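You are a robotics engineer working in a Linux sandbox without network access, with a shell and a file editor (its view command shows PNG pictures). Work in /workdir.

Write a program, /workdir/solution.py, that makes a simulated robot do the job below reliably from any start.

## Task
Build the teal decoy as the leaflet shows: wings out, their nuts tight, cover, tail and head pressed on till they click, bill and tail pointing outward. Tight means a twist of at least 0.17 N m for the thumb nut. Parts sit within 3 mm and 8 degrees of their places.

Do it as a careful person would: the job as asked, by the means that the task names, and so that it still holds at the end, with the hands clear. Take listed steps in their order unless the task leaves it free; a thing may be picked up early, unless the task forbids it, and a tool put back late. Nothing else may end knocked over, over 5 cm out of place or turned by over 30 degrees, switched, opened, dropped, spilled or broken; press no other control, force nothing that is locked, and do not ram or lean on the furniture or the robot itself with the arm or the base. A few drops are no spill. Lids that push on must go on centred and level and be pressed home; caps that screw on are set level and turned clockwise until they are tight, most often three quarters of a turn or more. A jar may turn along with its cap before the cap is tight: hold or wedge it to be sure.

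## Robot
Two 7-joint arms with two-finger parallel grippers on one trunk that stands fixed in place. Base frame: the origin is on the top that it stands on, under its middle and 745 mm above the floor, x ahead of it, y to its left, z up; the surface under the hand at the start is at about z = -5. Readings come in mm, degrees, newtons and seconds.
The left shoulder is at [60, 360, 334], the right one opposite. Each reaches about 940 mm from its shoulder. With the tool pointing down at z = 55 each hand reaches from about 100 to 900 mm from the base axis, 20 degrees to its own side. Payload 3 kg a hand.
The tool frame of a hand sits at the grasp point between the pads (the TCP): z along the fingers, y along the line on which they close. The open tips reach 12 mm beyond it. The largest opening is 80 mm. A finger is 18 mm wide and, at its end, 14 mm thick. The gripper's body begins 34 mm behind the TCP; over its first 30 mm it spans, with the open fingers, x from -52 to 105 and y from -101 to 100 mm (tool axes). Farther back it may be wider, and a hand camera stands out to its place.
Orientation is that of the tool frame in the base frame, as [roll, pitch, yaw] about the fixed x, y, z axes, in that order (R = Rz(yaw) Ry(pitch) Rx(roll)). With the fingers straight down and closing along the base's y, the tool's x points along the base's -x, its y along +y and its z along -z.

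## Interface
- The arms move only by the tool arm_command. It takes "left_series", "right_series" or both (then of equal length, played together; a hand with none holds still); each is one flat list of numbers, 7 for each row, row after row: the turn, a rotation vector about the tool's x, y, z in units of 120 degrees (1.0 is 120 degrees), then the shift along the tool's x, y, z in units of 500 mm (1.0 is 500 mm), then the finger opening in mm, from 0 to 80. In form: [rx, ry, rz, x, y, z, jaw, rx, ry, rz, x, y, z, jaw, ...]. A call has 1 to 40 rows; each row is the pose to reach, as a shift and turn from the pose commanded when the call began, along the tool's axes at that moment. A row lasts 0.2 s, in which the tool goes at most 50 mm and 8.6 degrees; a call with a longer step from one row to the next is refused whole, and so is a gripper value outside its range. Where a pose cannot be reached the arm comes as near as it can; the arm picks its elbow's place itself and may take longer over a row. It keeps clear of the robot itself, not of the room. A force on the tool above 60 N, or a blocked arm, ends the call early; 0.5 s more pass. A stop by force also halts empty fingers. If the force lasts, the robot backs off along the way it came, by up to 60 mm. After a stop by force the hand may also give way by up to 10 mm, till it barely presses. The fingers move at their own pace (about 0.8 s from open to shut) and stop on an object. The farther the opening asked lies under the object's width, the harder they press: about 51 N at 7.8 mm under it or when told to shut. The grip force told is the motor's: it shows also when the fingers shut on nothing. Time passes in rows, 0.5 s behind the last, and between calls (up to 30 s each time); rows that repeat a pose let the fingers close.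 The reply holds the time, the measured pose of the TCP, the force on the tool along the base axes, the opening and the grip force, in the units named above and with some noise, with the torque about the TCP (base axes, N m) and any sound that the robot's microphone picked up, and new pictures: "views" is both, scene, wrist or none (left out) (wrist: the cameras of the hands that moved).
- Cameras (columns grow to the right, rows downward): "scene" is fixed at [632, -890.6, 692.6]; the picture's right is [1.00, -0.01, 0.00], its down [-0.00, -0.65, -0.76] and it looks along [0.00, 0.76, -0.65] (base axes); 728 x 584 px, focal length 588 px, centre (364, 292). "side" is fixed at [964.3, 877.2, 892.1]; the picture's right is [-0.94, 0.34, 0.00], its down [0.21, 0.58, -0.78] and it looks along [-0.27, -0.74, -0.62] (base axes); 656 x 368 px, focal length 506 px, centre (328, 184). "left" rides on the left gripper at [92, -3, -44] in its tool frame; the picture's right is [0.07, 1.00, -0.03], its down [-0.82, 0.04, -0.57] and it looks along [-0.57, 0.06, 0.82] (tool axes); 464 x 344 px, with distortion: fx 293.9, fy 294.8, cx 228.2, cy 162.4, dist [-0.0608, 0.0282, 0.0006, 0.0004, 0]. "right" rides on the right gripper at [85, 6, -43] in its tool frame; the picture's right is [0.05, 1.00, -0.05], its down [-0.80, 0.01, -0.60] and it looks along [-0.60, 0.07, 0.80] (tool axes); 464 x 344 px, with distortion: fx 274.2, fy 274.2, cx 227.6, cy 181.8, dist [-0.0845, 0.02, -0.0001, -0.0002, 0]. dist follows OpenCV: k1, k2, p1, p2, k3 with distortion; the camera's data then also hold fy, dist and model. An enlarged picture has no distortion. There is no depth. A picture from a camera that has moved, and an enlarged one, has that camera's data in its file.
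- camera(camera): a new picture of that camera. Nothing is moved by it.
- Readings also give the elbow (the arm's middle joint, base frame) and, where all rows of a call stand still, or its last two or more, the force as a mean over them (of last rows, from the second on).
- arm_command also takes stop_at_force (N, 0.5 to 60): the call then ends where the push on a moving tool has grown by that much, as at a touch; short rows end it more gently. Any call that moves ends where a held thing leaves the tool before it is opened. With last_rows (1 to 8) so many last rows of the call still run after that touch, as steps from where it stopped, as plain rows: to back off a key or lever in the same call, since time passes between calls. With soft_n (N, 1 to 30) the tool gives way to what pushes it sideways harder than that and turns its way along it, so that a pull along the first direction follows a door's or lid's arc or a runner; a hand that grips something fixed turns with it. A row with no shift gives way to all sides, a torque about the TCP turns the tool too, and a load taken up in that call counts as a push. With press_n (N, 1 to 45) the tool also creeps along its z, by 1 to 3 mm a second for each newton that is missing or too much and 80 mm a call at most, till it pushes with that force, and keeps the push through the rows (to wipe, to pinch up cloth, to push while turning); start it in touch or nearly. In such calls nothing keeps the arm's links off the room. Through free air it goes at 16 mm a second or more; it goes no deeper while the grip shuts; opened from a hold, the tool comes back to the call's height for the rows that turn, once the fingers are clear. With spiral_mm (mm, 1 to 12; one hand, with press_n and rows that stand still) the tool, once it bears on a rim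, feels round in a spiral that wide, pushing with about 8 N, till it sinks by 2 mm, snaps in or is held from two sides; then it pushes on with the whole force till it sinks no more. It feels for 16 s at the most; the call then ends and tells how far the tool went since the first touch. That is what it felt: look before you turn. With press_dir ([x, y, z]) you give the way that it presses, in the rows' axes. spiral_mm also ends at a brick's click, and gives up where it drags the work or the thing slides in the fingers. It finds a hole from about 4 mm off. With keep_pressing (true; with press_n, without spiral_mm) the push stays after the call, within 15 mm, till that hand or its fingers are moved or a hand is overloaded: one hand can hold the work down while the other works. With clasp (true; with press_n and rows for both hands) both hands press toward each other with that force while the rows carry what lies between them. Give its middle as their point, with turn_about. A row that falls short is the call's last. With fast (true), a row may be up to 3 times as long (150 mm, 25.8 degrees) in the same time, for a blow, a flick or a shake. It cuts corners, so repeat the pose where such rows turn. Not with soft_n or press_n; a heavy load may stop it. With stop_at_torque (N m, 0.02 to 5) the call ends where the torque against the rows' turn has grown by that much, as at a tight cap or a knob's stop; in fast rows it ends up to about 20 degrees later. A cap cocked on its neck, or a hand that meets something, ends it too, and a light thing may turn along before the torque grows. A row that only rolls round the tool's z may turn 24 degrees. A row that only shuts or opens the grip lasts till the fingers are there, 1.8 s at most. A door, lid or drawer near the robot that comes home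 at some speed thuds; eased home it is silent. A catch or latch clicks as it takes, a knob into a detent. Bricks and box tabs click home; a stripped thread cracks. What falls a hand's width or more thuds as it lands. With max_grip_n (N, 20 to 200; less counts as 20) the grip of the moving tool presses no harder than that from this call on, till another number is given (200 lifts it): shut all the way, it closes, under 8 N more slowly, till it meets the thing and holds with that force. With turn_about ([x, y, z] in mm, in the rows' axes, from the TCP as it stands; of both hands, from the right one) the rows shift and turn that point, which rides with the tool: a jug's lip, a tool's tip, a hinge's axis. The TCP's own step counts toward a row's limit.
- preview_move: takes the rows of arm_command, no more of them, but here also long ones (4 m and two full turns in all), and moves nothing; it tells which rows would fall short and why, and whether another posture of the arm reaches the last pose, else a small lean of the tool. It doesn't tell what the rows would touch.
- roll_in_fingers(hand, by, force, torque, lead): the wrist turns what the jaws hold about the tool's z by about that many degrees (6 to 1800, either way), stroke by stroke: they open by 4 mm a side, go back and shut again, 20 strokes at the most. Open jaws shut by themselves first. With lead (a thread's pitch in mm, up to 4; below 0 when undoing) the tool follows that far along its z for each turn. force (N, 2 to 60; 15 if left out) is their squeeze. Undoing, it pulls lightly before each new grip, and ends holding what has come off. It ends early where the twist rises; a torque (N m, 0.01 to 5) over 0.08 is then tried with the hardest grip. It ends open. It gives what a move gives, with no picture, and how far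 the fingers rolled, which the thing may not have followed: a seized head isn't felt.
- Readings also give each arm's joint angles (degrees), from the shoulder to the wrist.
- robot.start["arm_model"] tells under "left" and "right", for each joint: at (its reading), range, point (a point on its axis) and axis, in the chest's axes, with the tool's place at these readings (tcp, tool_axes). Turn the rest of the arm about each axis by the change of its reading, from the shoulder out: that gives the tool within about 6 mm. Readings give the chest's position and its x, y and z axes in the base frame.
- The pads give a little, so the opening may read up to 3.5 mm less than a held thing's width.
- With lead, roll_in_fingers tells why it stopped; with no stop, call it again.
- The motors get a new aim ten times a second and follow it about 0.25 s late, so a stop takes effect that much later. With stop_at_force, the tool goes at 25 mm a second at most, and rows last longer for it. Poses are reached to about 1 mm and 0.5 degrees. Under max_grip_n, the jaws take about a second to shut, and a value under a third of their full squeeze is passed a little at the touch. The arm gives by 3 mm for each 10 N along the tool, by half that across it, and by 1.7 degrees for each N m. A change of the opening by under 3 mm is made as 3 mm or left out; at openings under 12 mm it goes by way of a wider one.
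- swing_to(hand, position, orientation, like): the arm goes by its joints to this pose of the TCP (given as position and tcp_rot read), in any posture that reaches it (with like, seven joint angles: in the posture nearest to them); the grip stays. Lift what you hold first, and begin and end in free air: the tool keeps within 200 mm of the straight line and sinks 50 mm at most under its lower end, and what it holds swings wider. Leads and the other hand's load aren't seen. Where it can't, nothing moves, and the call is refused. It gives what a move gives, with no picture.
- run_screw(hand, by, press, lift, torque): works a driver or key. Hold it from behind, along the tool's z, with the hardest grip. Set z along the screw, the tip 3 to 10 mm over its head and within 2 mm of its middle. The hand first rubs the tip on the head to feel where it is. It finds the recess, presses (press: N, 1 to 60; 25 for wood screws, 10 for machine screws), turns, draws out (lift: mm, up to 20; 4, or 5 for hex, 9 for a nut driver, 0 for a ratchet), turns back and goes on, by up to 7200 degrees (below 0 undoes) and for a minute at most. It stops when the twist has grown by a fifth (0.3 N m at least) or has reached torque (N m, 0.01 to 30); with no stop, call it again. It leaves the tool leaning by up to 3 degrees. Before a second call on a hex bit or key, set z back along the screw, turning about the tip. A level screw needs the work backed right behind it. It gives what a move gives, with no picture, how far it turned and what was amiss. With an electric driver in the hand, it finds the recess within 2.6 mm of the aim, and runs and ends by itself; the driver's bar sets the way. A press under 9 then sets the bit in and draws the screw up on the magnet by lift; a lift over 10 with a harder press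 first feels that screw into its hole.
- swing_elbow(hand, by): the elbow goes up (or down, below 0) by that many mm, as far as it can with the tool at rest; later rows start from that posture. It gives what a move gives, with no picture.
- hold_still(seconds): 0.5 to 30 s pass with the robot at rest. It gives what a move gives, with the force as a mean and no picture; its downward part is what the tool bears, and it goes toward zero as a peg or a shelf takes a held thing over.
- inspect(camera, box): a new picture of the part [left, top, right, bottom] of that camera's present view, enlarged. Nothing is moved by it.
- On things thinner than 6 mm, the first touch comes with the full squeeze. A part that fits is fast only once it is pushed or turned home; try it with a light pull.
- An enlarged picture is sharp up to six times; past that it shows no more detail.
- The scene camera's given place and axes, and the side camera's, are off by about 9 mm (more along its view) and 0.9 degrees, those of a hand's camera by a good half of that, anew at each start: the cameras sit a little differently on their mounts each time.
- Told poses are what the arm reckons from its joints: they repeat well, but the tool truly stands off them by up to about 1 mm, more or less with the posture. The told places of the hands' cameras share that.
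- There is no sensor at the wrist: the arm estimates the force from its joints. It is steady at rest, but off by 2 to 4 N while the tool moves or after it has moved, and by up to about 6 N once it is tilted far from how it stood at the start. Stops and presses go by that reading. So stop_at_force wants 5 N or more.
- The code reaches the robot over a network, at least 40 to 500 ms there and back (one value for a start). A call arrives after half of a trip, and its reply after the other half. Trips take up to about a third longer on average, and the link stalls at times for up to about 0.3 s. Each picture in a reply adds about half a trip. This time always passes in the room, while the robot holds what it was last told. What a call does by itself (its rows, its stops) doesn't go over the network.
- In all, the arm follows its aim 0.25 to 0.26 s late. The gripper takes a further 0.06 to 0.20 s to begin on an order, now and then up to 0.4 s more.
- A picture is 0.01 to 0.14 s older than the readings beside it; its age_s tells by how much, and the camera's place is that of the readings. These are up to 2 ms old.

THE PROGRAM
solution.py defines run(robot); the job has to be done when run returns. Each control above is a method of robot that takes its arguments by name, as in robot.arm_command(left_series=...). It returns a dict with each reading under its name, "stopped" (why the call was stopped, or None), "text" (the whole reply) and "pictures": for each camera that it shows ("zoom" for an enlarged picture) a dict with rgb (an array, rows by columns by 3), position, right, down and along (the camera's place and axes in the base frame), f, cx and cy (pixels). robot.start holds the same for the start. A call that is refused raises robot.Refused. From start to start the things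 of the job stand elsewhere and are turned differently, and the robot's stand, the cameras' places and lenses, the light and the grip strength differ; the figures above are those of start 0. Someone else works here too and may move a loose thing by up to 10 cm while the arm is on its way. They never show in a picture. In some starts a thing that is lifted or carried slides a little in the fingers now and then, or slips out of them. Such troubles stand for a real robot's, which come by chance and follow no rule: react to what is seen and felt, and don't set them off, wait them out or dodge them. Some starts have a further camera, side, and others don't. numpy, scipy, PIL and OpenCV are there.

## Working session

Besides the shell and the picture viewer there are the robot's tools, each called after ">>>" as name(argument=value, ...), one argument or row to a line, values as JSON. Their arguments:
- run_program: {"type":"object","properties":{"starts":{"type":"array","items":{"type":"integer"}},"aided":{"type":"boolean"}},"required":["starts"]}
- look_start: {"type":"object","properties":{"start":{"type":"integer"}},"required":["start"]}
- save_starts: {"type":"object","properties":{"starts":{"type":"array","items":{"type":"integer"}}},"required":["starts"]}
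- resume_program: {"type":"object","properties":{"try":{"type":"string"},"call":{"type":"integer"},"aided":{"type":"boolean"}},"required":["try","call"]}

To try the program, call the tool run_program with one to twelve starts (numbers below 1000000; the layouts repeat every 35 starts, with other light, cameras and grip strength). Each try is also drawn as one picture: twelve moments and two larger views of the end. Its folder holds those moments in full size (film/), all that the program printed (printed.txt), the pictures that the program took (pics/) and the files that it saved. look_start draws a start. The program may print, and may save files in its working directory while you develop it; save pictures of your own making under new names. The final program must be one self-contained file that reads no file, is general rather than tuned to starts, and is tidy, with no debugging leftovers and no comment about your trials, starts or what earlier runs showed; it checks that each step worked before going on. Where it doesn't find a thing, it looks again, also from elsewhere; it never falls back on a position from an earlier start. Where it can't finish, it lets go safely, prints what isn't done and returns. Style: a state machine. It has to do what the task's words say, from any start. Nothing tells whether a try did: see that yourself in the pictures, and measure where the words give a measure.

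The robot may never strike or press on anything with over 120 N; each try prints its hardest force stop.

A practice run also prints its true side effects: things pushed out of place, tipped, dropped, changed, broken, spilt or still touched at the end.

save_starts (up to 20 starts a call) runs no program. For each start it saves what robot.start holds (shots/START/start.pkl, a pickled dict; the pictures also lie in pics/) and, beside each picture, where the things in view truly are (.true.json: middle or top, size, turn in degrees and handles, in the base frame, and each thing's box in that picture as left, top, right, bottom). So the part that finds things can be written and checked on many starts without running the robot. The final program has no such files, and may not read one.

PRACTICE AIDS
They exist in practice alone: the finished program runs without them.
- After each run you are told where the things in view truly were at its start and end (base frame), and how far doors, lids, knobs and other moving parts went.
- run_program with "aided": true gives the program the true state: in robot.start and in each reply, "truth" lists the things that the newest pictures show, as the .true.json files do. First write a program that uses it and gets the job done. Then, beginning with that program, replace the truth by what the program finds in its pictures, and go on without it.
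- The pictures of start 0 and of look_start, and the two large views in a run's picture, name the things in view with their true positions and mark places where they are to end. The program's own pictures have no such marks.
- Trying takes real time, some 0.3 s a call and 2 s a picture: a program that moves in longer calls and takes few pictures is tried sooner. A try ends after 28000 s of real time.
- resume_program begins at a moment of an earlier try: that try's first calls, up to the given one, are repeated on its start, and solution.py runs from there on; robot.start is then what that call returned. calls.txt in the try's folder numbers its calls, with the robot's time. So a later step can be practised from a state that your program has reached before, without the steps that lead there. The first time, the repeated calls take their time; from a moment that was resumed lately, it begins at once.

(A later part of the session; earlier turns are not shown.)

View /workdir/tmp/m1.png

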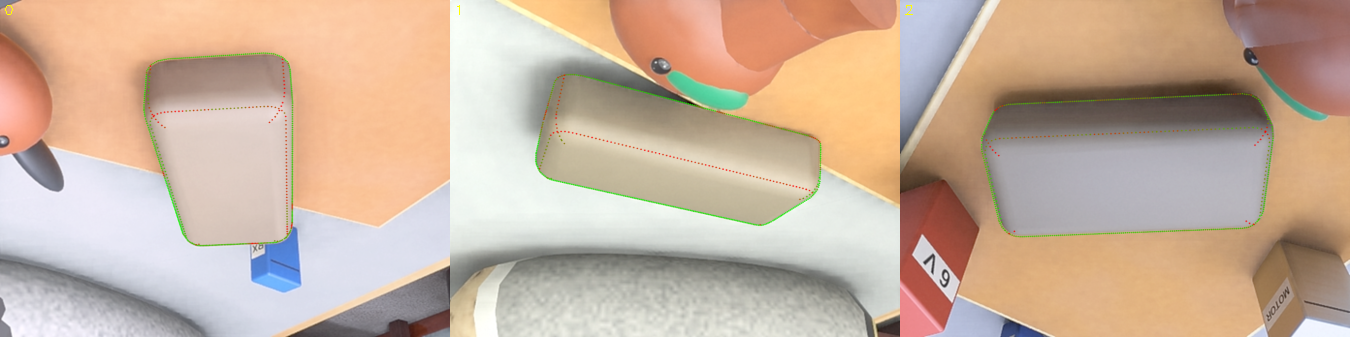

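```bash
cd /workdir && ls -la . src dev tmp runs && cat src/a_geom.py
```

```text
.:
total 44
drwxr-xr-x  9 agent agent 4096 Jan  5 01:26 .
drwxr-xr-x 22 root  root  4096 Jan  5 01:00 ..
drwxr-xr-x  2 agent agent 4096 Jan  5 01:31 dev
drwxr-xr-x  2 agent agent 4096 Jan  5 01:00 pics
drwxr-xr-x 12 agent agent 4096 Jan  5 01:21 runs
drwxr-xr-x 42 agent agent 4096 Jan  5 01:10 shots
-rw-r--r--  1 agent agent 4429 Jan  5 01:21 solution.py
drwxr-xr-x  2 agent agent 4096 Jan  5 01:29 src
drwxr-xr-x  3 agent agent 4096 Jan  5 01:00 start0
drwxr-xr-x  2 agent agent 4096 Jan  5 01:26 tmp

dev:
total 76
drwxr-xr-x 2 agent agent 4096 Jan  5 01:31 .
drwxr-xr-x 9 agent agent 4096 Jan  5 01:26 ..
-rw-r--r-- 1 agent agent 1329 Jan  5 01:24 data.py
-rw-r--r-- 1 agent agent 3237 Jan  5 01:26 dims.py
-rw-r--r-- 1 agent agent 2418 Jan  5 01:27 fit_body.py
-rw-r--r-- 1 agent agent 4732 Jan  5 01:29 fit_parts.py
-rw-r--r-- 1 agent agent  773 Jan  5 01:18 handpic.py
-rw-r--r-- 1 agent agent 1183 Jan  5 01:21 iktest.py
-rw-r--r-- 1 agent agent 2599 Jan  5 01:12 lib0.py
-rw-r--r-- 1 agent agent  428 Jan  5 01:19 logs.py
-rw-r--r-- 1 agent agent 1061 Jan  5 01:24 logwrap.py
-rw-r--r-- 1 agent agent  797 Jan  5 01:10 montage.py
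-rw-r--r-- 1 agent agent  640 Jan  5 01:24 t1.py
-rw-r--r-- 1 agent agent 1179 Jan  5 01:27 t2.py
-rw-r--r-- 1 agent agent  729 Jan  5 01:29 t3.py
-rw-r--r-- 1 agent agent  420 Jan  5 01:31 t4.py
-rw-r--r-- 1 agent agent  787 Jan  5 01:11 tab.py
-rw-r--r-- 1 agent agent  626 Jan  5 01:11 tab2.py

runs:
total 48
drwxr-xr-x 12 agent agent 4096 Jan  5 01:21 .
drwxr-xr-x  9 agent agent 4096 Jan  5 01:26 ..
drwxr-xr-x  3 agent agent 4096 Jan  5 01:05 002_start1
drwxr-xr-x  4 agent agent 4096 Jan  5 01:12 004_start6
drwxr-xr-x  4 agent agent 4096 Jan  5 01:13 005_start6
drwxr-xr-x  4 agent agent 4096 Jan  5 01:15 006_start6
drwxr-xr-x  4 agent agent 4096 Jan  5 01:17 007_start6
drwxr-xr-x  4 agent agent 4096 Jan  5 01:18 008_start6
drwxr-xr-x  4 agent agent 4096 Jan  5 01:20 009_start6
drwxr-xr-x  4 agent agent 4096 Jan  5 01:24 010_start12
drwxr-xr-x  4 agent agent 4096 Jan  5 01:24 010_start6
drwxr-xr-x  4 agent agent 4096 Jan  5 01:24 010_start7

src:
total 32
drwxr-xr-x 2 agent agent  4096 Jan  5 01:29 .
drwxr-xr-x 9 agent agent  4096 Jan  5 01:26 ..
-rw-r--r-- 1 agent agent 10406 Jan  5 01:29 a_geom.py
-rw-r--r-- 1 agent agent 10631 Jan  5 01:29 c_vision.py

tmp:
total 2292
drwxr-xr-x 2 agent agent    4096 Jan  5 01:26 .
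drwxr-xr-x 9 agent agent    4096 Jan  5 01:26 ..
-rw-r--r-- 1 agent agent    1197 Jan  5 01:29 cal.pkl
-rw-r--r-- 1 agent agent  503423 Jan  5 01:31 m1.png
-rw-r--r-- 1 agent agent 1828822 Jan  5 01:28 m2.png
"""Builds the teal decoy: electronics, cover, wings, thumb nuts, tail and head, in the leaflet's order.

Every part is found by fitting its shape to the edges in the hand cameras' pictures.  A state machine
takes each part through locate, pick, (turn over), align, seat and check.  Lengths are in mm, angles in
degrees unless said otherwise, and poses are 4 x 4 matrices in the base frame.
"""
import itertools

import cv2
import numpy as np
from scipy.optimize import least_squares
from scipy.spatial.transform import Rotation

HANDS = ('left', 'right')
SIDE = {'left': 1, 'right': -1}
OTHER = {'left': 'right', 'right': 'left'}
X, Y, Z = np.eye(3)


# ---------------------------------------------------------------- poses

def unit(v):
    v = np.asarray(v, float)
    return v / np.maximum(np.linalg.norm(v, axis=-1, keepdims=True), 1e-12)


def frame(position=(0, 0, 0), axes=None):
    T = np.eye(4)
    T[:3, 3] = position
    if axes is not None:
        T[:3, :3] = axes
    return T


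def shift(x=0.0, y=0.0, z=0.0):
    return frame((x, y, z))


def spin(radians):
    return cv2.Rodrigues(np.asarray(radians, float))[0]


def turn(axis, degrees):
    return frame(axes=spin(np.radians(degrees) * np.asarray(axis)))


def invert(T):
    return frame(-T[:3, :3].T @ T[:3, 3], T[:3, :3].T)


def carry(T, points):
    return np.asarray(points, float) @ T[:3, :3].T + T[:3, 3]


def rotvec(R):
    return Rotation.from_matrix(R[:3, :3]).as_rotvec()


def nudge(T, twist):
    """Shifts a pose and turns it (radians) about its own origin, both along the base axes."""
    return frame(T[:3, 3] + twist[:3], spin(twist[3:]) @ T[:3, :3])


def twist_between(A, B):
    return np.r_[B[:3, 3] - A[:3, 3], rotvec(B[:3, :3] @ A[:3, :3].T)]


def gap(A, B):
    """Distance and angle between two poses."""
    twist = twist_between(A, B)
    return np.linalg.norm(twist[:3]), np.degrees(np.linalg.norm(twist[3:]))


def heading(v):
    return np.degrees(np.arctan2(v[1], v[0]))


def lean(v):
    """Angle of a unit vector from straight up."""
    return np.degrees(np.arccos(np.clip(v[2], -1, 1)))


def wrap(degrees, period=360):
    return (degrees + period / 2) % period - period / 2


def spread(xy, z, tilt, yaw):
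    """Standard deviations of a twist."""
    return np.r_[xy, xy, z, np.radians([tilt, tilt, yaw])]


# ---------------------------------------------------------------- shapes

SOFT = 0.1   # weight of a rounded edge, whose place in a picture depends on the light
# For each tint, the mix of red, green and blue that it has more of than what lies around it.
CONTRAST = {'black': (-1, 0, 0.65), 'ink': (-1, -1, -1), 'red': (0.7, -1, 0), 'blue': (-1, 0, 0.7),
            'green': (-1, 0.7, 0), 'label': (0, 1, 0)}


class Solid:
    """A convex solid lofted through rings that run counter-clockwise, seen from the last one."""

    def __init__(self, rings, tint=None, soft_rings=(), soft_ribs=(), weight=1.0, seamless=()):
        self.rings, self.tint, self.weight = np.asarray(rings, float), tint, weight
        self.soft, self.seamless = (list(soft_rings), list(soft_ribs)), list(seamless)
        V = self.rings
        W = np.roll(V, -1, 1)
        side = unit(np.cross(W[1:] - V[:-1], V[1:] - W[:-1]))
        cap = np.broadcast_to(unit(np.cross(V, W).sum((0, 1))), V[:1].shape)
        faces = np.concatenate([-cap, side, cap])
        hoops = np.stack([V, W, faces[:-1], faces[1:]], 2)
        hoops[self.seamless, :, 1] = V[self.seamless]
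        ribs = np.stack([V[:-1], V[1:], np.roll(side, 1, 1), side], 2)
        creases = [((e[:, :, 2] * e[:, :, 3]).sum(-1) < 0.8).astype(float) for e in (hoops, ribs)]
        creases[0][self.soft[0]] = SOFT
        creases[1][:, self.soft[1]] = SOFT
        self.edges = np.concatenate([hoops.reshape(-1, 4, 3), ribs.reshape(-1, 4, 3)])
        self.creases = np.concatenate([c.ravel() for c in creases])
        self.outward = np.zeros((len(self.edges), 3))
        self.normals = np.vstack([side.reshape(-1, 3), -cap[0, :1], cap[0, :1]])
        corners = V.reshape(-1, 3)
        self.offsets = (corners @ self.normals.T).max(0)
        self.middle = (corners.min(0) + corners.max(0)) / 2
        self.radius = np.linalg.norm(corners - self.middle, axis=1).max()

    def moved(self, T):
        return Solid(carry(T, self.rings), self.tint, *self.soft, self.weight, self.seamless)

    def hides(self, points, eye, margin=-0.12):
        """Which of the points lie in or behind the solid, grown by the margin."""
        rays = unit(eye - points)
        hidden = np.zeros(len(points), bool)
        near = np.linalg.norm(np.cross(self.middle - points, rays), axis=1) < self.radius + 2 * abs(margin)
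        room = self.offsets + margin - points[near] @ self.normals.T
        rate = rays[near] @ self.normals.T + 1e-12
        steps = room / rate
        hidden[near] = np.where(rate < 0, steps, 0).max(1) < np.where(rate > 0, steps, 1e9).min(1)
        return hidden

    def skin(self, spacing):
        """Points spread over the surface."""
        V = self.rings
        ends = [np.broadcast_to(V[k].mean(0), V[:1].shape) for k in (0, -1)]
        V = np.concatenate([ends[0], V, ends[1]])
        for _ in range(2):
            V = np.concatenate([V, V[:, :1]], 1) if _ == 0 else V
            counts = np.ceil(np.linalg.norm(np.diff(V, axis=0), axis=2).max(1) / (0.6 * spacing))
            V = np.concatenate([np.linspace(a, b, int(n) + 1) for a, b, n in zip(V, V[1:], counts)])
            V = V.transpose(1, 0, 2)
        points = V.reshape(-1, 3)
        points = points[np.argsort(-np.linalg.norm(points - self.middle, axis=1))]
        return points[np.unique(np.floor(points / spacing), axis=0, return_index=True)[1]]


class Mark:
    """A printed line or the lip of a hole, seen from the side that its normal points to."""

    def __init__(self, points, normal, closed=True, weight=1.0, tint=None):
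        self.points, self.normal = np.asarray(points, float), unit(normal)
        self.closed, self.weight, self.tint = closed, weight, tint
        a, b = self.points, np.roll(self.points, -1, 0)
        n = np.broadcast_to(self.normal, a.shape)
        self.edges = np.stack([a, b, n, n], 1)[:None if closed else -1]
        self.creases = np.ones(len(self.edges))
        outward = np.cross(b - a, n)
        self.outward = (outward * np.sign((outward * (a - a.mean(0))).sum()))[:len(self.edges)] * closed

    def moved(self, T):
        return Mark(carry(T, self.points), self.normal @ T[:3, :3].T, self.closed, self.weight, self.tint)


class Shape:
    """A thing made of solids and marks."""

    def __init__(self, pieces):
        self.pieces = pieces
        self.solids = [p for p in pieces if isinstance(p, Solid)]
        self.edges = np.concatenate([p.edges for p in pieces])
        self.creases = np.concatenate([p.creases for p in pieces])
        self.weights = np.concatenate([np.full(len(p.edges), p.weight) for p in pieces])
        self.outward = np.concatenate([p.outward for p in pieces])
        self.contrast = np.concatenate([np.tile(CONTRAST.get(p.tint, (0, 0, 0)), (len(p.edges), 1)) for p in pieces])
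        self.corners = np.concatenate([s.rings.reshape(-1, 3) for s in self.solids])
        self.low, self.high = self.corners.min(0), self.corners.max(0)
        self.middle = (self.low + self.high) / 2
        self.radius = np.linalg.norm(self.corners - self.middle, axis=1).max()
        self.skins = {}

    def scaled(self, factor):
        return Shape([p.moved(np.diag([factor, factor, factor, 1])) for p in self.pieces])

    def skin(self, spacing=4.0):
        if spacing not in self.skins:
            self.skins[spacing] = np.concatenate([s.skin(spacing) for s in self.solids])
        return self.skins[spacing]

    def hides(self, points, eye, margin=-0.12):
        return np.any([s.hides(points, eye, margin) for s in self.solids], axis=0)

    def outline(self, eye, count):
        """Samples of the edges seen from the eye: edge numbers, fractions along them, weights, ways out."""
        a, b, n0, n1 = self.edges.transpose(1, 0, 2)
        sight = unit(eye - (a + b) / 2)
        f0, f1 = (n0 * sight).sum(1), (n1 * sight).sum(1)
        weights = self.weights * np.where(f0 * f1 < 0, 1, self.creases * (np.minimum(f0, f1) > 0.12))
        lengths = np.linalg.norm(np.cross(b - a, sight), axis=1) * weights ** 0.25
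        ends = np.cumsum(lengths)
        along = (np.arange(count) + 0.5) / count * ends[-1]
        index = np.searchsorted(ends, along)
        fraction = 1 - (ends[index] - along) / lengths[index]
        seen = ~self.hides(self.on_edges(index, fraction), eye)
        outward = self.outward + (f0 * f1 < 0)[:, None] * (n0 * abs(f1)[:, None] + n1 * abs(f0)[:, None])
        return index[seen], fraction[seen], weights[index[seen]], outward[index[seen]]

    def on_edges(self, index, fraction):
        a, b = self.edges[index, 0], self.edges[index, 1]
        return a + fraction[:, None] * (b - a)


def circle(radius, z=0.0, sides=32):
    a = np.arange(sides) * 2 * np.pi / sides
    return np.c_[radius * np.cos(a), radius * np.sin(a), np.full(sides, z)]


def rectangle(x0, x1, y0, y1, z=0.0):
    return np.array([[x0, y0, z], [x1, y0, z], [x1, y1, z], [x0, y1, z]], float)


def block(x0, x1, y0, y1, z0, z1, tint=None, weight=1.0):
    return Solid([rectangle(x0, x1, y0, y1, z) for z in (z0, z1)], tint, weight=weight)


def lathe(profile, tint=None, weight=1.0, seamless=()):
    return Solid([circle(r, z) for r, z in profile], tint, weight=weight, seamless=seamless)


def ellipsoid(radii, tint=None, weight=1.0):
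    rings = np.array([circle(np.cos(a), np.sin(a), 28) for a in np.radians(np.linspace(-84, 84, 15))])
    return Solid(rings * radii, tint, weight=weight)


def rounded_box(dx, dy, z0, z1, r, tint=None, flat_foot=False, weight=1.0):
    a = np.radians(np.arange(4)[:, None] * 90 + np.linspace(0, 90, 5)).ravel()
    hubs = np.repeat([[1, 1], [-1, 1], [-1, -1], [1, -1]], 5, 0) * [dx / 2 - r, dy / 2 - r]
    arc = np.radians([0, 22.5, 45, 67.5, 88])
    foot = [(r, z0)] if flat_foot else [(r * np.cos(e), z0 + r - r * np.sin(e)) for e in arc[::-1]]
    profile = foot + [(r * np.cos(e), z1 - r + r * np.sin(e)) for e in arc]
    rings = [np.c_[hubs + w * np.c_[np.cos(a), np.sin(a)], np.full(20, z)] for w, z in profile]
    return Solid(rings, tint, [-3] if flat_foot else [2, -3], [2, 7, 12, 17], weight)
```

```bash
cd /workdir && cat src/c_vision.py && cat dev/logwrap.py dev/logs.py dev/tab.py dev/dims.py dev/data.py
```

```text
# ---------------------------------------------------------------- fitting shapes to pictures

class View:
    """An enlarged (so undistorted) picture; mount corrects the pose that its camera reports."""

    def __init__(self, picture, mount, blockers=()):
        self.rgb, self.mount, self.blockers = picture['rgb'], mount, list(blockers)
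        self.told = camera_pose(picture)
        self.f, self.centre = picture['f'], np.array([picture['cx'], picture['cy']]) - 0.5
        self.size = np.array(self.rgb.shape[1::-1])
        self.smooth = cv2.GaussianBlur(self.rgb.astype(np.float32), (0, 0), 0.9)
        self.slopes = [cv2.Sobel(self.smooth, cv2.CV_32F, 1 - k, k, scale=0.125) for k in (0, 1)]

    @property
    def pose(self):
        return self.told @ self.mount

    def project(self, points):
        local = carry(invert(self.pose), points)
        return self.f * local[..., :2] / np.maximum(local[..., 2:], 1) + self.centre

    def holds(self, pixels, border=3):
        return ((pixels > border) & (pixels < self.size - 1 - border)).all(-1)

    def shows(self, points, blockers=()):
        seen = self.holds(self.project(points))
        for shape, T in self.blockers + list(blockers):
            back = invert(T)
            seen &= ~shape.hides(carry(back, points), carry(back, self.pose[:3, 3]), 0.8)
        return seen


def camera_pose(picture):
    axes = np.array([picture['right'], picture['down'], picture['along']]).T
    return frame(picture['position'], Rotation.from_matrix(axes).as_matrix())


def read(image, pixels):
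    where = np.ascontiguousarray(pixels, np.float32)
    return cv2.remap(image, where, None, cv2.INTER_LINEAR, borderMode=cv2.BORDER_REPLICATE)


class Match:
    """For samples of a shape's outline, the picture's edges that run alike within reach (mm)."""

    def __init__(self, shape, T, view, reach, blockers=(), count=260):
        self.view = view
        camera = view.pose
        index, fraction, weights, outward = shape.outline(carry(invert(T), camera[:3, 3]), count)
        points = carry(T, shape.on_edges(index, fraction))
        seen = view.shows(points, blockers)
        self.share = seen.mean() if len(seen) else 0.0
        self.index, self.fraction, self.weights = index[seen], fraction[seen], weights[seen]
        self.points = points = points[seen]
        if len(points) == 0:
            return
        self.pixels = view.project(points)
        tangent = unit(view.project(carry(T, shape.on_edges(self.index, self.fraction + 0.01))) - self.pixels)
        self.across = across = tangent @ [[0, 1], [-1, 0]]
        local = carry(invert(camera), points)
        self.pixel = np.median(local[:, 2]) / view.f
        self.normals = np.c_[across, -(across * local[:, :2]).sum(1) / local[:, 2]] @ camera[:3, :3].T
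        half = int(np.ceil(reach / self.pixel)) + 3
        steps = np.arange(-half, half + 1)
        where = self.pixels[:, None] + steps[:, None] * across[:, None]
        gx, gy = (sum(read(g, where + t * tangent[:, None]) for t in (-2, 0, 2)) / 3 for g in view.slopes)
        nx, ny = across[:, 0, None, None], across[:, 1, None, None]
        rise = gx * nx + gy * ny
        steep, stray = (rise ** 2).sum(-1), ((gy * nx - gx * ny) ** 2).sum(-1)
        inside = shape.contrast[self.index] * np.sign((outward[seen] @ T[:3, :3].T * self.normals).sum(1))[:, None]
        fitting = np.where((rise * inside[:, None]).sum(-1) > 0, 0.3, 1)
        slope = np.sqrt(steep)
        before, here, after = slope[:, :-2], slope[:, 1:-1], slope[:, 2:]
        floor = 1.6 + 0.012 * read(view.smooth, where).mean(-1)
        strength = (steep / (steep + floor ** 2) * (0.7 + 0.3 * slope / (slope + 8))
                    * (steep / (steep + stray + 1e-6)) ** 6 * fitting * view.holds(where, 1))[:, 1:-1]
        strength = strength * ((here >= before) & (here > after))
        place = steps[1:-1] + 0.5 * (after - before) / np.maximum(2 * here - before - after, 1e-6)
        best = np.argsort(-strength, axis=1)[:, :min(6, half)]
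        self.strengths = np.take_along_axis(strength, best, 1)
        self.offsets = np.clip(np.take_along_axis(place, best, 1), -half, half) * local[:, 2:] / view.f

    def slope_of(self, origin):
        """How the samples move across their edges with a twist about the origin."""
        return np.c_[self.normals, np.cross(self.points - origin, self.normals)]

    def support(self, moved=0.0, within=0.3):
        width = np.hypot(within, self.pixel) * np.where(self.weights < 0.5, 2, 1)
        miss = (self.offsets - np.reshape(moved, (-1, 1))) / width[:, None]
        return (self.strengths * np.exp(-0.5 * miss ** 2)).max(1)


def agree(matches, J, sigma, drift, reach, search):
    """The step of the unknowns that lays most samples on edges, given their spread and drift so far."""
    columns = min(m.offsets.shape[1] for m in matches)
    offsets = np.vstack([m.offsets[:, :columns] for m in matches])
    strengths = np.vstack([m.strengths[:, :columns] for m in matches])
    weights = np.concatenate([m.weights for m in matches])
    pixel = np.concatenate([np.full(len(m.points), m.pixel) for m in matches])

    def settle(step, widths):
        for width in widths:
            width = np.hypot(width, 0.7 * pixel)
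            miss = offsets - (J @ step)[:, None]
            odds = strengths ** 2 * np.exp(-0.5 * (miss / width[:, None]) ** 2)
            total = odds.sum(1)
            trust = weights * odds.max(1) / (odds.max(1) + 0.15) / (3 * width ** 2)
            goal = (odds * offsets).sum(1) / (total + 1e-9)
            step = np.linalg.solve(J.T * trust @ J + np.diag(sigma ** -2.0),
                                   J.T @ (trust * goal) - drift / sigma ** 2)
        merit = (np.sqrt(weights) * odds.max(1)).sum() - (((step + drift) / sigma) ** 2).sum()
        return merit, step

    widths = reach * np.array([0.5, 0.35, 0.25, 0.18, 0.12, 0.08, 0.08])
    results = [settle(np.zeros(len(sigma)), widths), settle(np.zeros(len(sigma)), widths[3:])]
    if search:
        scatter = np.linalg.inv(J.T @ J / len(J) / (0.3 * reach) ** 2 + np.diag(sigma ** -2.0))
        trials = np.random.default_rng(0).standard_normal((1500, len(sigma))) @ np.linalg.cholesky(scatter).T
        grid = np.linspace(-1.5 * reach, 1.5 * reach, 49)
        table = (strengths[:, None] * np.exp(-0.5 * ((offsets[:, None] - grid[:, None]) / (0.12 * reach)) ** 2)).max(2)
        cells = np.clip(np.rint(trials @ J.T / (grid[1] - grid[0])).astype(int) + 24, 0, 48)
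        merits = table[np.arange(len(J)), cells] @ np.sqrt(weights)
        results += [settle(trials[k], widths[3:]) for k in np.argsort(-merits)[:6]]
    return max(results, key=lambda r: r[0])[1]


ARM_ERROR = spread(0.35, 0.35, 0.06, 0.06)


def fit(shape, guess, views, sigma, reach=6.0, blockers=(), slack=1.0, mount_sigma=None, count=260):
    """Lays a shape on the pictures' edges; gives its pose, the share of its outline found, and its scale.

    Each picture may be off by the arm's error (times slack).  With mount_sigma the cameras' mounts are
    corrected in place and the shape's scale is found too.
    """
    centre = frame(shape.middle)
    start = guess @ centre
    T, scale, sized = start, 1.0, shape
    mounts = list({id(v.mount): v.mount for v in views}.values()) if mount_sigma is not None else []
    stations = list({tuple(np.round(v.told[:3, 3] / 4)) for v in views})
    slack = slack if len(stations) > 1 else 1e-3
    reaches = [reach, max(reach / 2, 2.0), 2.0, 1.5] if reach > 2 else [reach, 1.5]
    for k, reach in enumerate(reaches):
        pose = T @ frame(-sized.middle)
        matches = [Match(sized, pose, v, reach + slack, blockers, count) for v in views]
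        matches = [m for m in matches if len(m.points) > 8]
        if not matches:
            return guess, 0.0, 1.0
        blocks = []
        for m in matches:
            camera = m.view.pose
            of_camera = -m.slope_of(camera[:3, 3])
            of_mount = np.c_[of_camera[:, :3] @ camera[:3, :3], of_camera[:, 3:] @ camera[:3, :3]]
            station = tuple(np.round(m.view.told[:3, 3] / 4))
            blocks.append(np.hstack([m.slope_of(T[:3, 3]), (m.normals * (m.points - T[:3, 3])).sum(1)[:, None]]
                                    + [of_mount * (m.view.mount is mount) for mount in mounts]
                                    + [of_camera * (station == s) for s in stations]))
        sigmas = np.r_[sigma, 0.03 if mounts else 1e-6, np.ravel([mount_sigma] * len(mounts)),
                       np.tile(slack * ARM_ERROR, len(stations))]
        drift = np.r_[twist_between(start, T), scale - 1, np.ravel([twist_between(np.eye(4), m) for m in mounts]),
                      np.zeros(6 * len(stations))]
        step = agree(matches, np.vstack(blocks), sigmas, drift, reach, search=reach > 2)
        T = nudge(T, step[:6])
        for j, mount in enumerate(mounts):
            mount[:] = mount @ nudge(np.eye(4), step[7 + 6 * j:13 + 6 * j])
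        if mounts:
            scale *= 1 + step[6]
            sized = shape.scaled(scale)
    found = np.concatenate([m.support(J @ step) for m, J in zip(matches, blocks)])
    weights = np.sqrt(np.concatenate([m.weights for m in matches]))
    return T @ frame(-sized.middle), found @ weights / (weights.sum() + 3), scale


def calibrate(shape, guess, views):
    """Finds the cameras' mounts (in place) from pictures of a level thing; gives its pose, merit and scale."""
    mounts = list({id(v.mount): v.mount for v in views}.values())
    mount_sigma = spread(5, 6, 0.6, 0.6)
    keys = np.array([[60, 0, 0], [-60, 0, 0], [0, 40, 10], [0, -40, 10]])
    fits = [fit(shape, guess, [v], spread(6, 6, 0.5, 1.5), reach=14)[0] for v in views]
    fits = [fit(shape, T, [v], spread(8, 8, 0.5, 1), reach=4) for v, (T) in zip(views, fits)]
    seen = [(v, v.project(carry(T, keys)), merit) for v, (T, merit, _) in zip(views, fits)]
    sigma = np.r_[spread(20, 20, 0.01, 5), 0.03, np.tile(mount_sigma, len(mounts))]

    def misses(x):
        for mount, twist in zip(mounts, x[7:].reshape(-1, 6)):
            mount[:] = nudge(np.eye(4), twist)
        points = carry(nudge(guess, x[:6]), keys * (1 + x[6]))
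        return np.r_[np.ravel([(v.project(points) - pixels) * 1000 / v.f * merit for v, pixels, merit in seen]),
                     x / sigma]

    x = least_squares(misses, np.zeros(len(sigma)), x_scale=sigma, loss='soft_l1').x
    misses(x)
    T, merit, scale = fit(shape.scaled(1 + x[6]), nudge(guess, x[:6]), views, spread(2, 2, 0.01, 1), reach=2,
                          mount_sigma=mount_sigma)
    return T, merit, scale * (1 + x[6])


# ---- development wrapper ----
import pickle as _pickle, time as _time
class _Log:
    def __init__(s, robot):
        s._r = robot; s.start = robot.start; s.Refused = robot.Refused
        s._f = open('log.pkl', 'wb'); s.n = 0; s._put('start', {}, robot.start)
    def _put(s, name, kw, r):
        import cv2
        q = dict(r); q['pictures'] = {k: dict(v, rgb=cv2.imencode('.png', v['rgb'])[1]) for k, v in r.get('pictures', {}).items()}
        _pickle.dump((name, kw, q), s._f); s._f.flush()
    def __getattr__(s, name):
        def call(**kw):
            r = getattr(s._r, name)(**kw); s.n += 1; s._put(name, kw, r); return r
        return call
_run = run
def run(robot):
    global LOG
    LOG = _Log(robot); t = _time.time()
    import sys
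    out = sys.stdout; sys.stdout = open('out.txt', 'w', buffering=1)
    try:
        _run(LOG)
    finally:
        sys.stdout = out
        print(''.join(open('out.txt').readlines()[-2:])[-400:], end='')
        print('real time %.0f cpu %.0f calls %d' % (_time.time() - t, _time.process_time(), LOG.n))
import pickle,cv2,glob
def load(run,pics=True):
    if isinstance(run,int): run=glob.glob(f'/workdir/runs/{run:03d}_*')[0]
    out=[]
    with open(run+'/log.pkl','rb') as f:
        while True:
            try: n,kw,r=pickle.load(f)
            except EOFError: break
            if pics:
                for v in r.get('pictures',{}).values(): v['rgb']=cv2.imdecode(v['rgb'],1)
            out.append((n,kw,r))
    return out
import json,glob,collections,numpy as np
def truth(s):
    th={}
    for f in glob.glob(f'shots/{s}/pics/*.true.json'):
        for t in json.load(open(f))['things']:
            th[(t['name'],tuple(t['centre']))]=t
    return list(th.values())
if __name__=='__main__':
    by=collections.defaultdict(list)
    for s in range(40):
        for t in truth(s): by[t['name']].append((s,t))
    for n,l in by.items():
        C=np.array([t['centre'] for s,t in l]);S=np.array([t['size'] for s,t in l])
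        print(n,len(l),'min',C.min(0),'max',C.max(0),'size',S.min(0),S.max(0))
        print('   tilts',[(s,t['tilt']) for s,t in l if t['tilt']!=0])
        print('   keys',set(k for s,t in l for k in t))
    print([(s,t['centre'],t['yaw'],t['size'][0]) for s,t in by['teal decoy body']])
exec(open('/workdir/src/a_geom.py').read()); exec(open('/workdir/src/c_vision.py').read())
from data import *
from montage import montage
import pickle,os,types
np.set_printoptions(precision=2,suppress=True,linewidth=200)
def draw(view,items,up=2):
    im=cv2.resize((255*(view.rgb[...,::-1]/255.)**0.7).astype(np.uint8),None,fx=up,fy=up,interpolation=cv2.INTER_CUBIC)
    for sh,T in items:
        m=Match(sh,T,view,1.5,count=500)
        if not len(m.points): continue
        s=m.support(0,0.6)
        for p,k in zip(m.pixels,s): cv2.circle(im,tuple(np.rint(((p+.5)*up-.5)*8).astype(int)),8,(0,int(255*k),int(255*(1-k))),-1,cv2.LINE_AA,3)
    return im
def refine(build,d,free,obs,iters=6,sig=1.5,calib=False,reach0=4):
    """obs: list of dict(T, views, scale, sigma); fits the dims in free"""
    d=dict(d); d0=dict(d)
    for it in range(iters):
        reach=max(1.2,reach0*0.7**it)
        base=build(types.SimpleNamespace(**d)); var=[build(types.SimpleNamespace(**dict(d,**{k:d[k]+.02}))) for k in free]
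        rows=[];ms=[];sigs=[sig]*len(free);drift=[d[k]-d0[k] for k in free];cols={}
        def col(key,s,dr=None):
            if key not in cols: cols[key]=len(sigs); sigs.extend(s); drift.extend([0]*len(s) if dr is None else dr)
            return cols[key]
        for i,o in enumerate(obs):
            sh=base.scaled(o['scale']); T=o['T']
            for v in o['views']:
                m=Match(sh,T,v,reach+.7,count=420)
                if len(m.points)<8: continue
                P=base.on_edges(m.index,m.fraction); B={}
                if free: B[0]=np.array([((s.on_edges(m.index,m.fraction)-P)@T[:3,:3].T*m.normals).sum(1)/.02*o['scale'] for s in var]).T
                B[col(('T',i),o['sigma'])]=m.slope_of(T[:3,3])
                C=v.pose; oc=-m.slope_of(C[:3,3])
                B[col(('s',i,tuple(np.round(v.told[:3,3]/4))),ARM_ERROR)]=oc
                if calib:
                    B[col(('m',id(v.mount)),spread(5,5,.6,.6),twist_between(np.eye(4),v.mount))]=np.c_[oc[:,:3]@C[:3,:3],oc[:,3:]@C[:3,:3]]
                    B[col(('k',i),[0.02 if i else 1e-6])]=(m.normals*(m.points-T[:3,3])).sum(1)[:,None]
                rows.append(B); ms.append(m)
        J=np.zeros((sum(len(m.points) for m in ms),len(sigs)));r=0
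        for B,m in zip(rows,ms):
            for c,b in B.items(): J[r:r+len(b),c:c+b.shape[1]]=b
            r+=len(m.points)
        st=agree(ms,J,np.array(sigs),np.array(drift),reach,False)
        for k,s in zip(free,st): d[k]+=s
        done=set()
        for i,o in enumerate(obs):
            c=cols[('T',i)]; o['T']=nudge(o['T'],st[c:c+6])
            if calib:
                o['scale']*=1+st[cols[('k',i)]]
                for v in o['views']:
                    if id(v.mount) not in done:
                        done.add(id(v.mount)); c=cols[('m',id(v.mount))]; v.mount[:]=v.mount@nudge(np.eye(4),st[c:c+6])
        mv=J@st; r=0; sup=[]
        for m in ms: sup.append(m.support(mv[r:r+len(m.points)],0.05)); r+=len(m.points)
    S=np.array([st[c:c+6] for k,c in cols.items() if k[0]=='s'])
    print('support %.3f'%np.concatenate(sup).mean(),'station sd',S[:,:3].std(0),np.degrees(S[:,3:].std(0)))
    print({k:round(float(v),2) for k,v in d.items()})
    return d
from logs import load
import numpy as np,collections,cv2
def dataset(run):
    L=load(run); G=collections.defaultdict(list)
    for l in open(run+'/printed.txt'):
        if l.startswith('PIC'):
            _,n,name=l.split(); c=L[int(n)][2]['pictures']['zoom']; G[name[4:]].append(c)
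    return L[0][2],G
def rectify(c,o,ex,ey,xr,yr,res=0.2,grid=5):
    from lib0 import project
    xs=np.arange(xr[0],xr[1],res); ys=np.arange(yr[1],yr[0],-res)
    P=o+xs[None,:,None]*ex+ys[:,None,None]*ey
    u=project(c,P).astype(np.float32)
    im=cv2.remap(c['rgb'][...,::-1].copy(),u[...,0]-.5,u[...,1]-.5,cv2.INTER_CUBIC)
    im=(255*(im/255.)**0.65).astype(np.uint8); ov=im.copy()
    for x in np.arange(np.ceil(xr[0]/grid)*grid,xr[1],grid):
        i=int(round((x-xr[0])/res)); cv2.line(ov,(i,0),(i,9999),(0,0,255) if x%(2*grid)==0 else (0,255,0))
    for y in np.arange(np.ceil(yr[0]/grid)*grid,yr[1],grid):
        i=int(round((yr[1]-y)/res)); cv2.line(ov,(0,i),(9999,i),(0,0,255) if y%(2*grid)==0 else (0,255,0))
    im=cv2.addWeighted(im,.78,ov,.22,0)
    for x in np.arange(np.ceil(xr[0]/grid/2)*grid*2,xr[1],grid*2): cv2.putText(im,'%d'%x,(int((x-xr[0])/res)-8,12),0,.4,(0,255,255))
    for y in np.arange(np.ceil(yr[0]/grid/2)*grid*2,yr[1],grid*2): cv2.putText(im,'%d'%y,(0,int((yr[1]-y)/res)+4),0,.4,(0,255,255))
    return im
```

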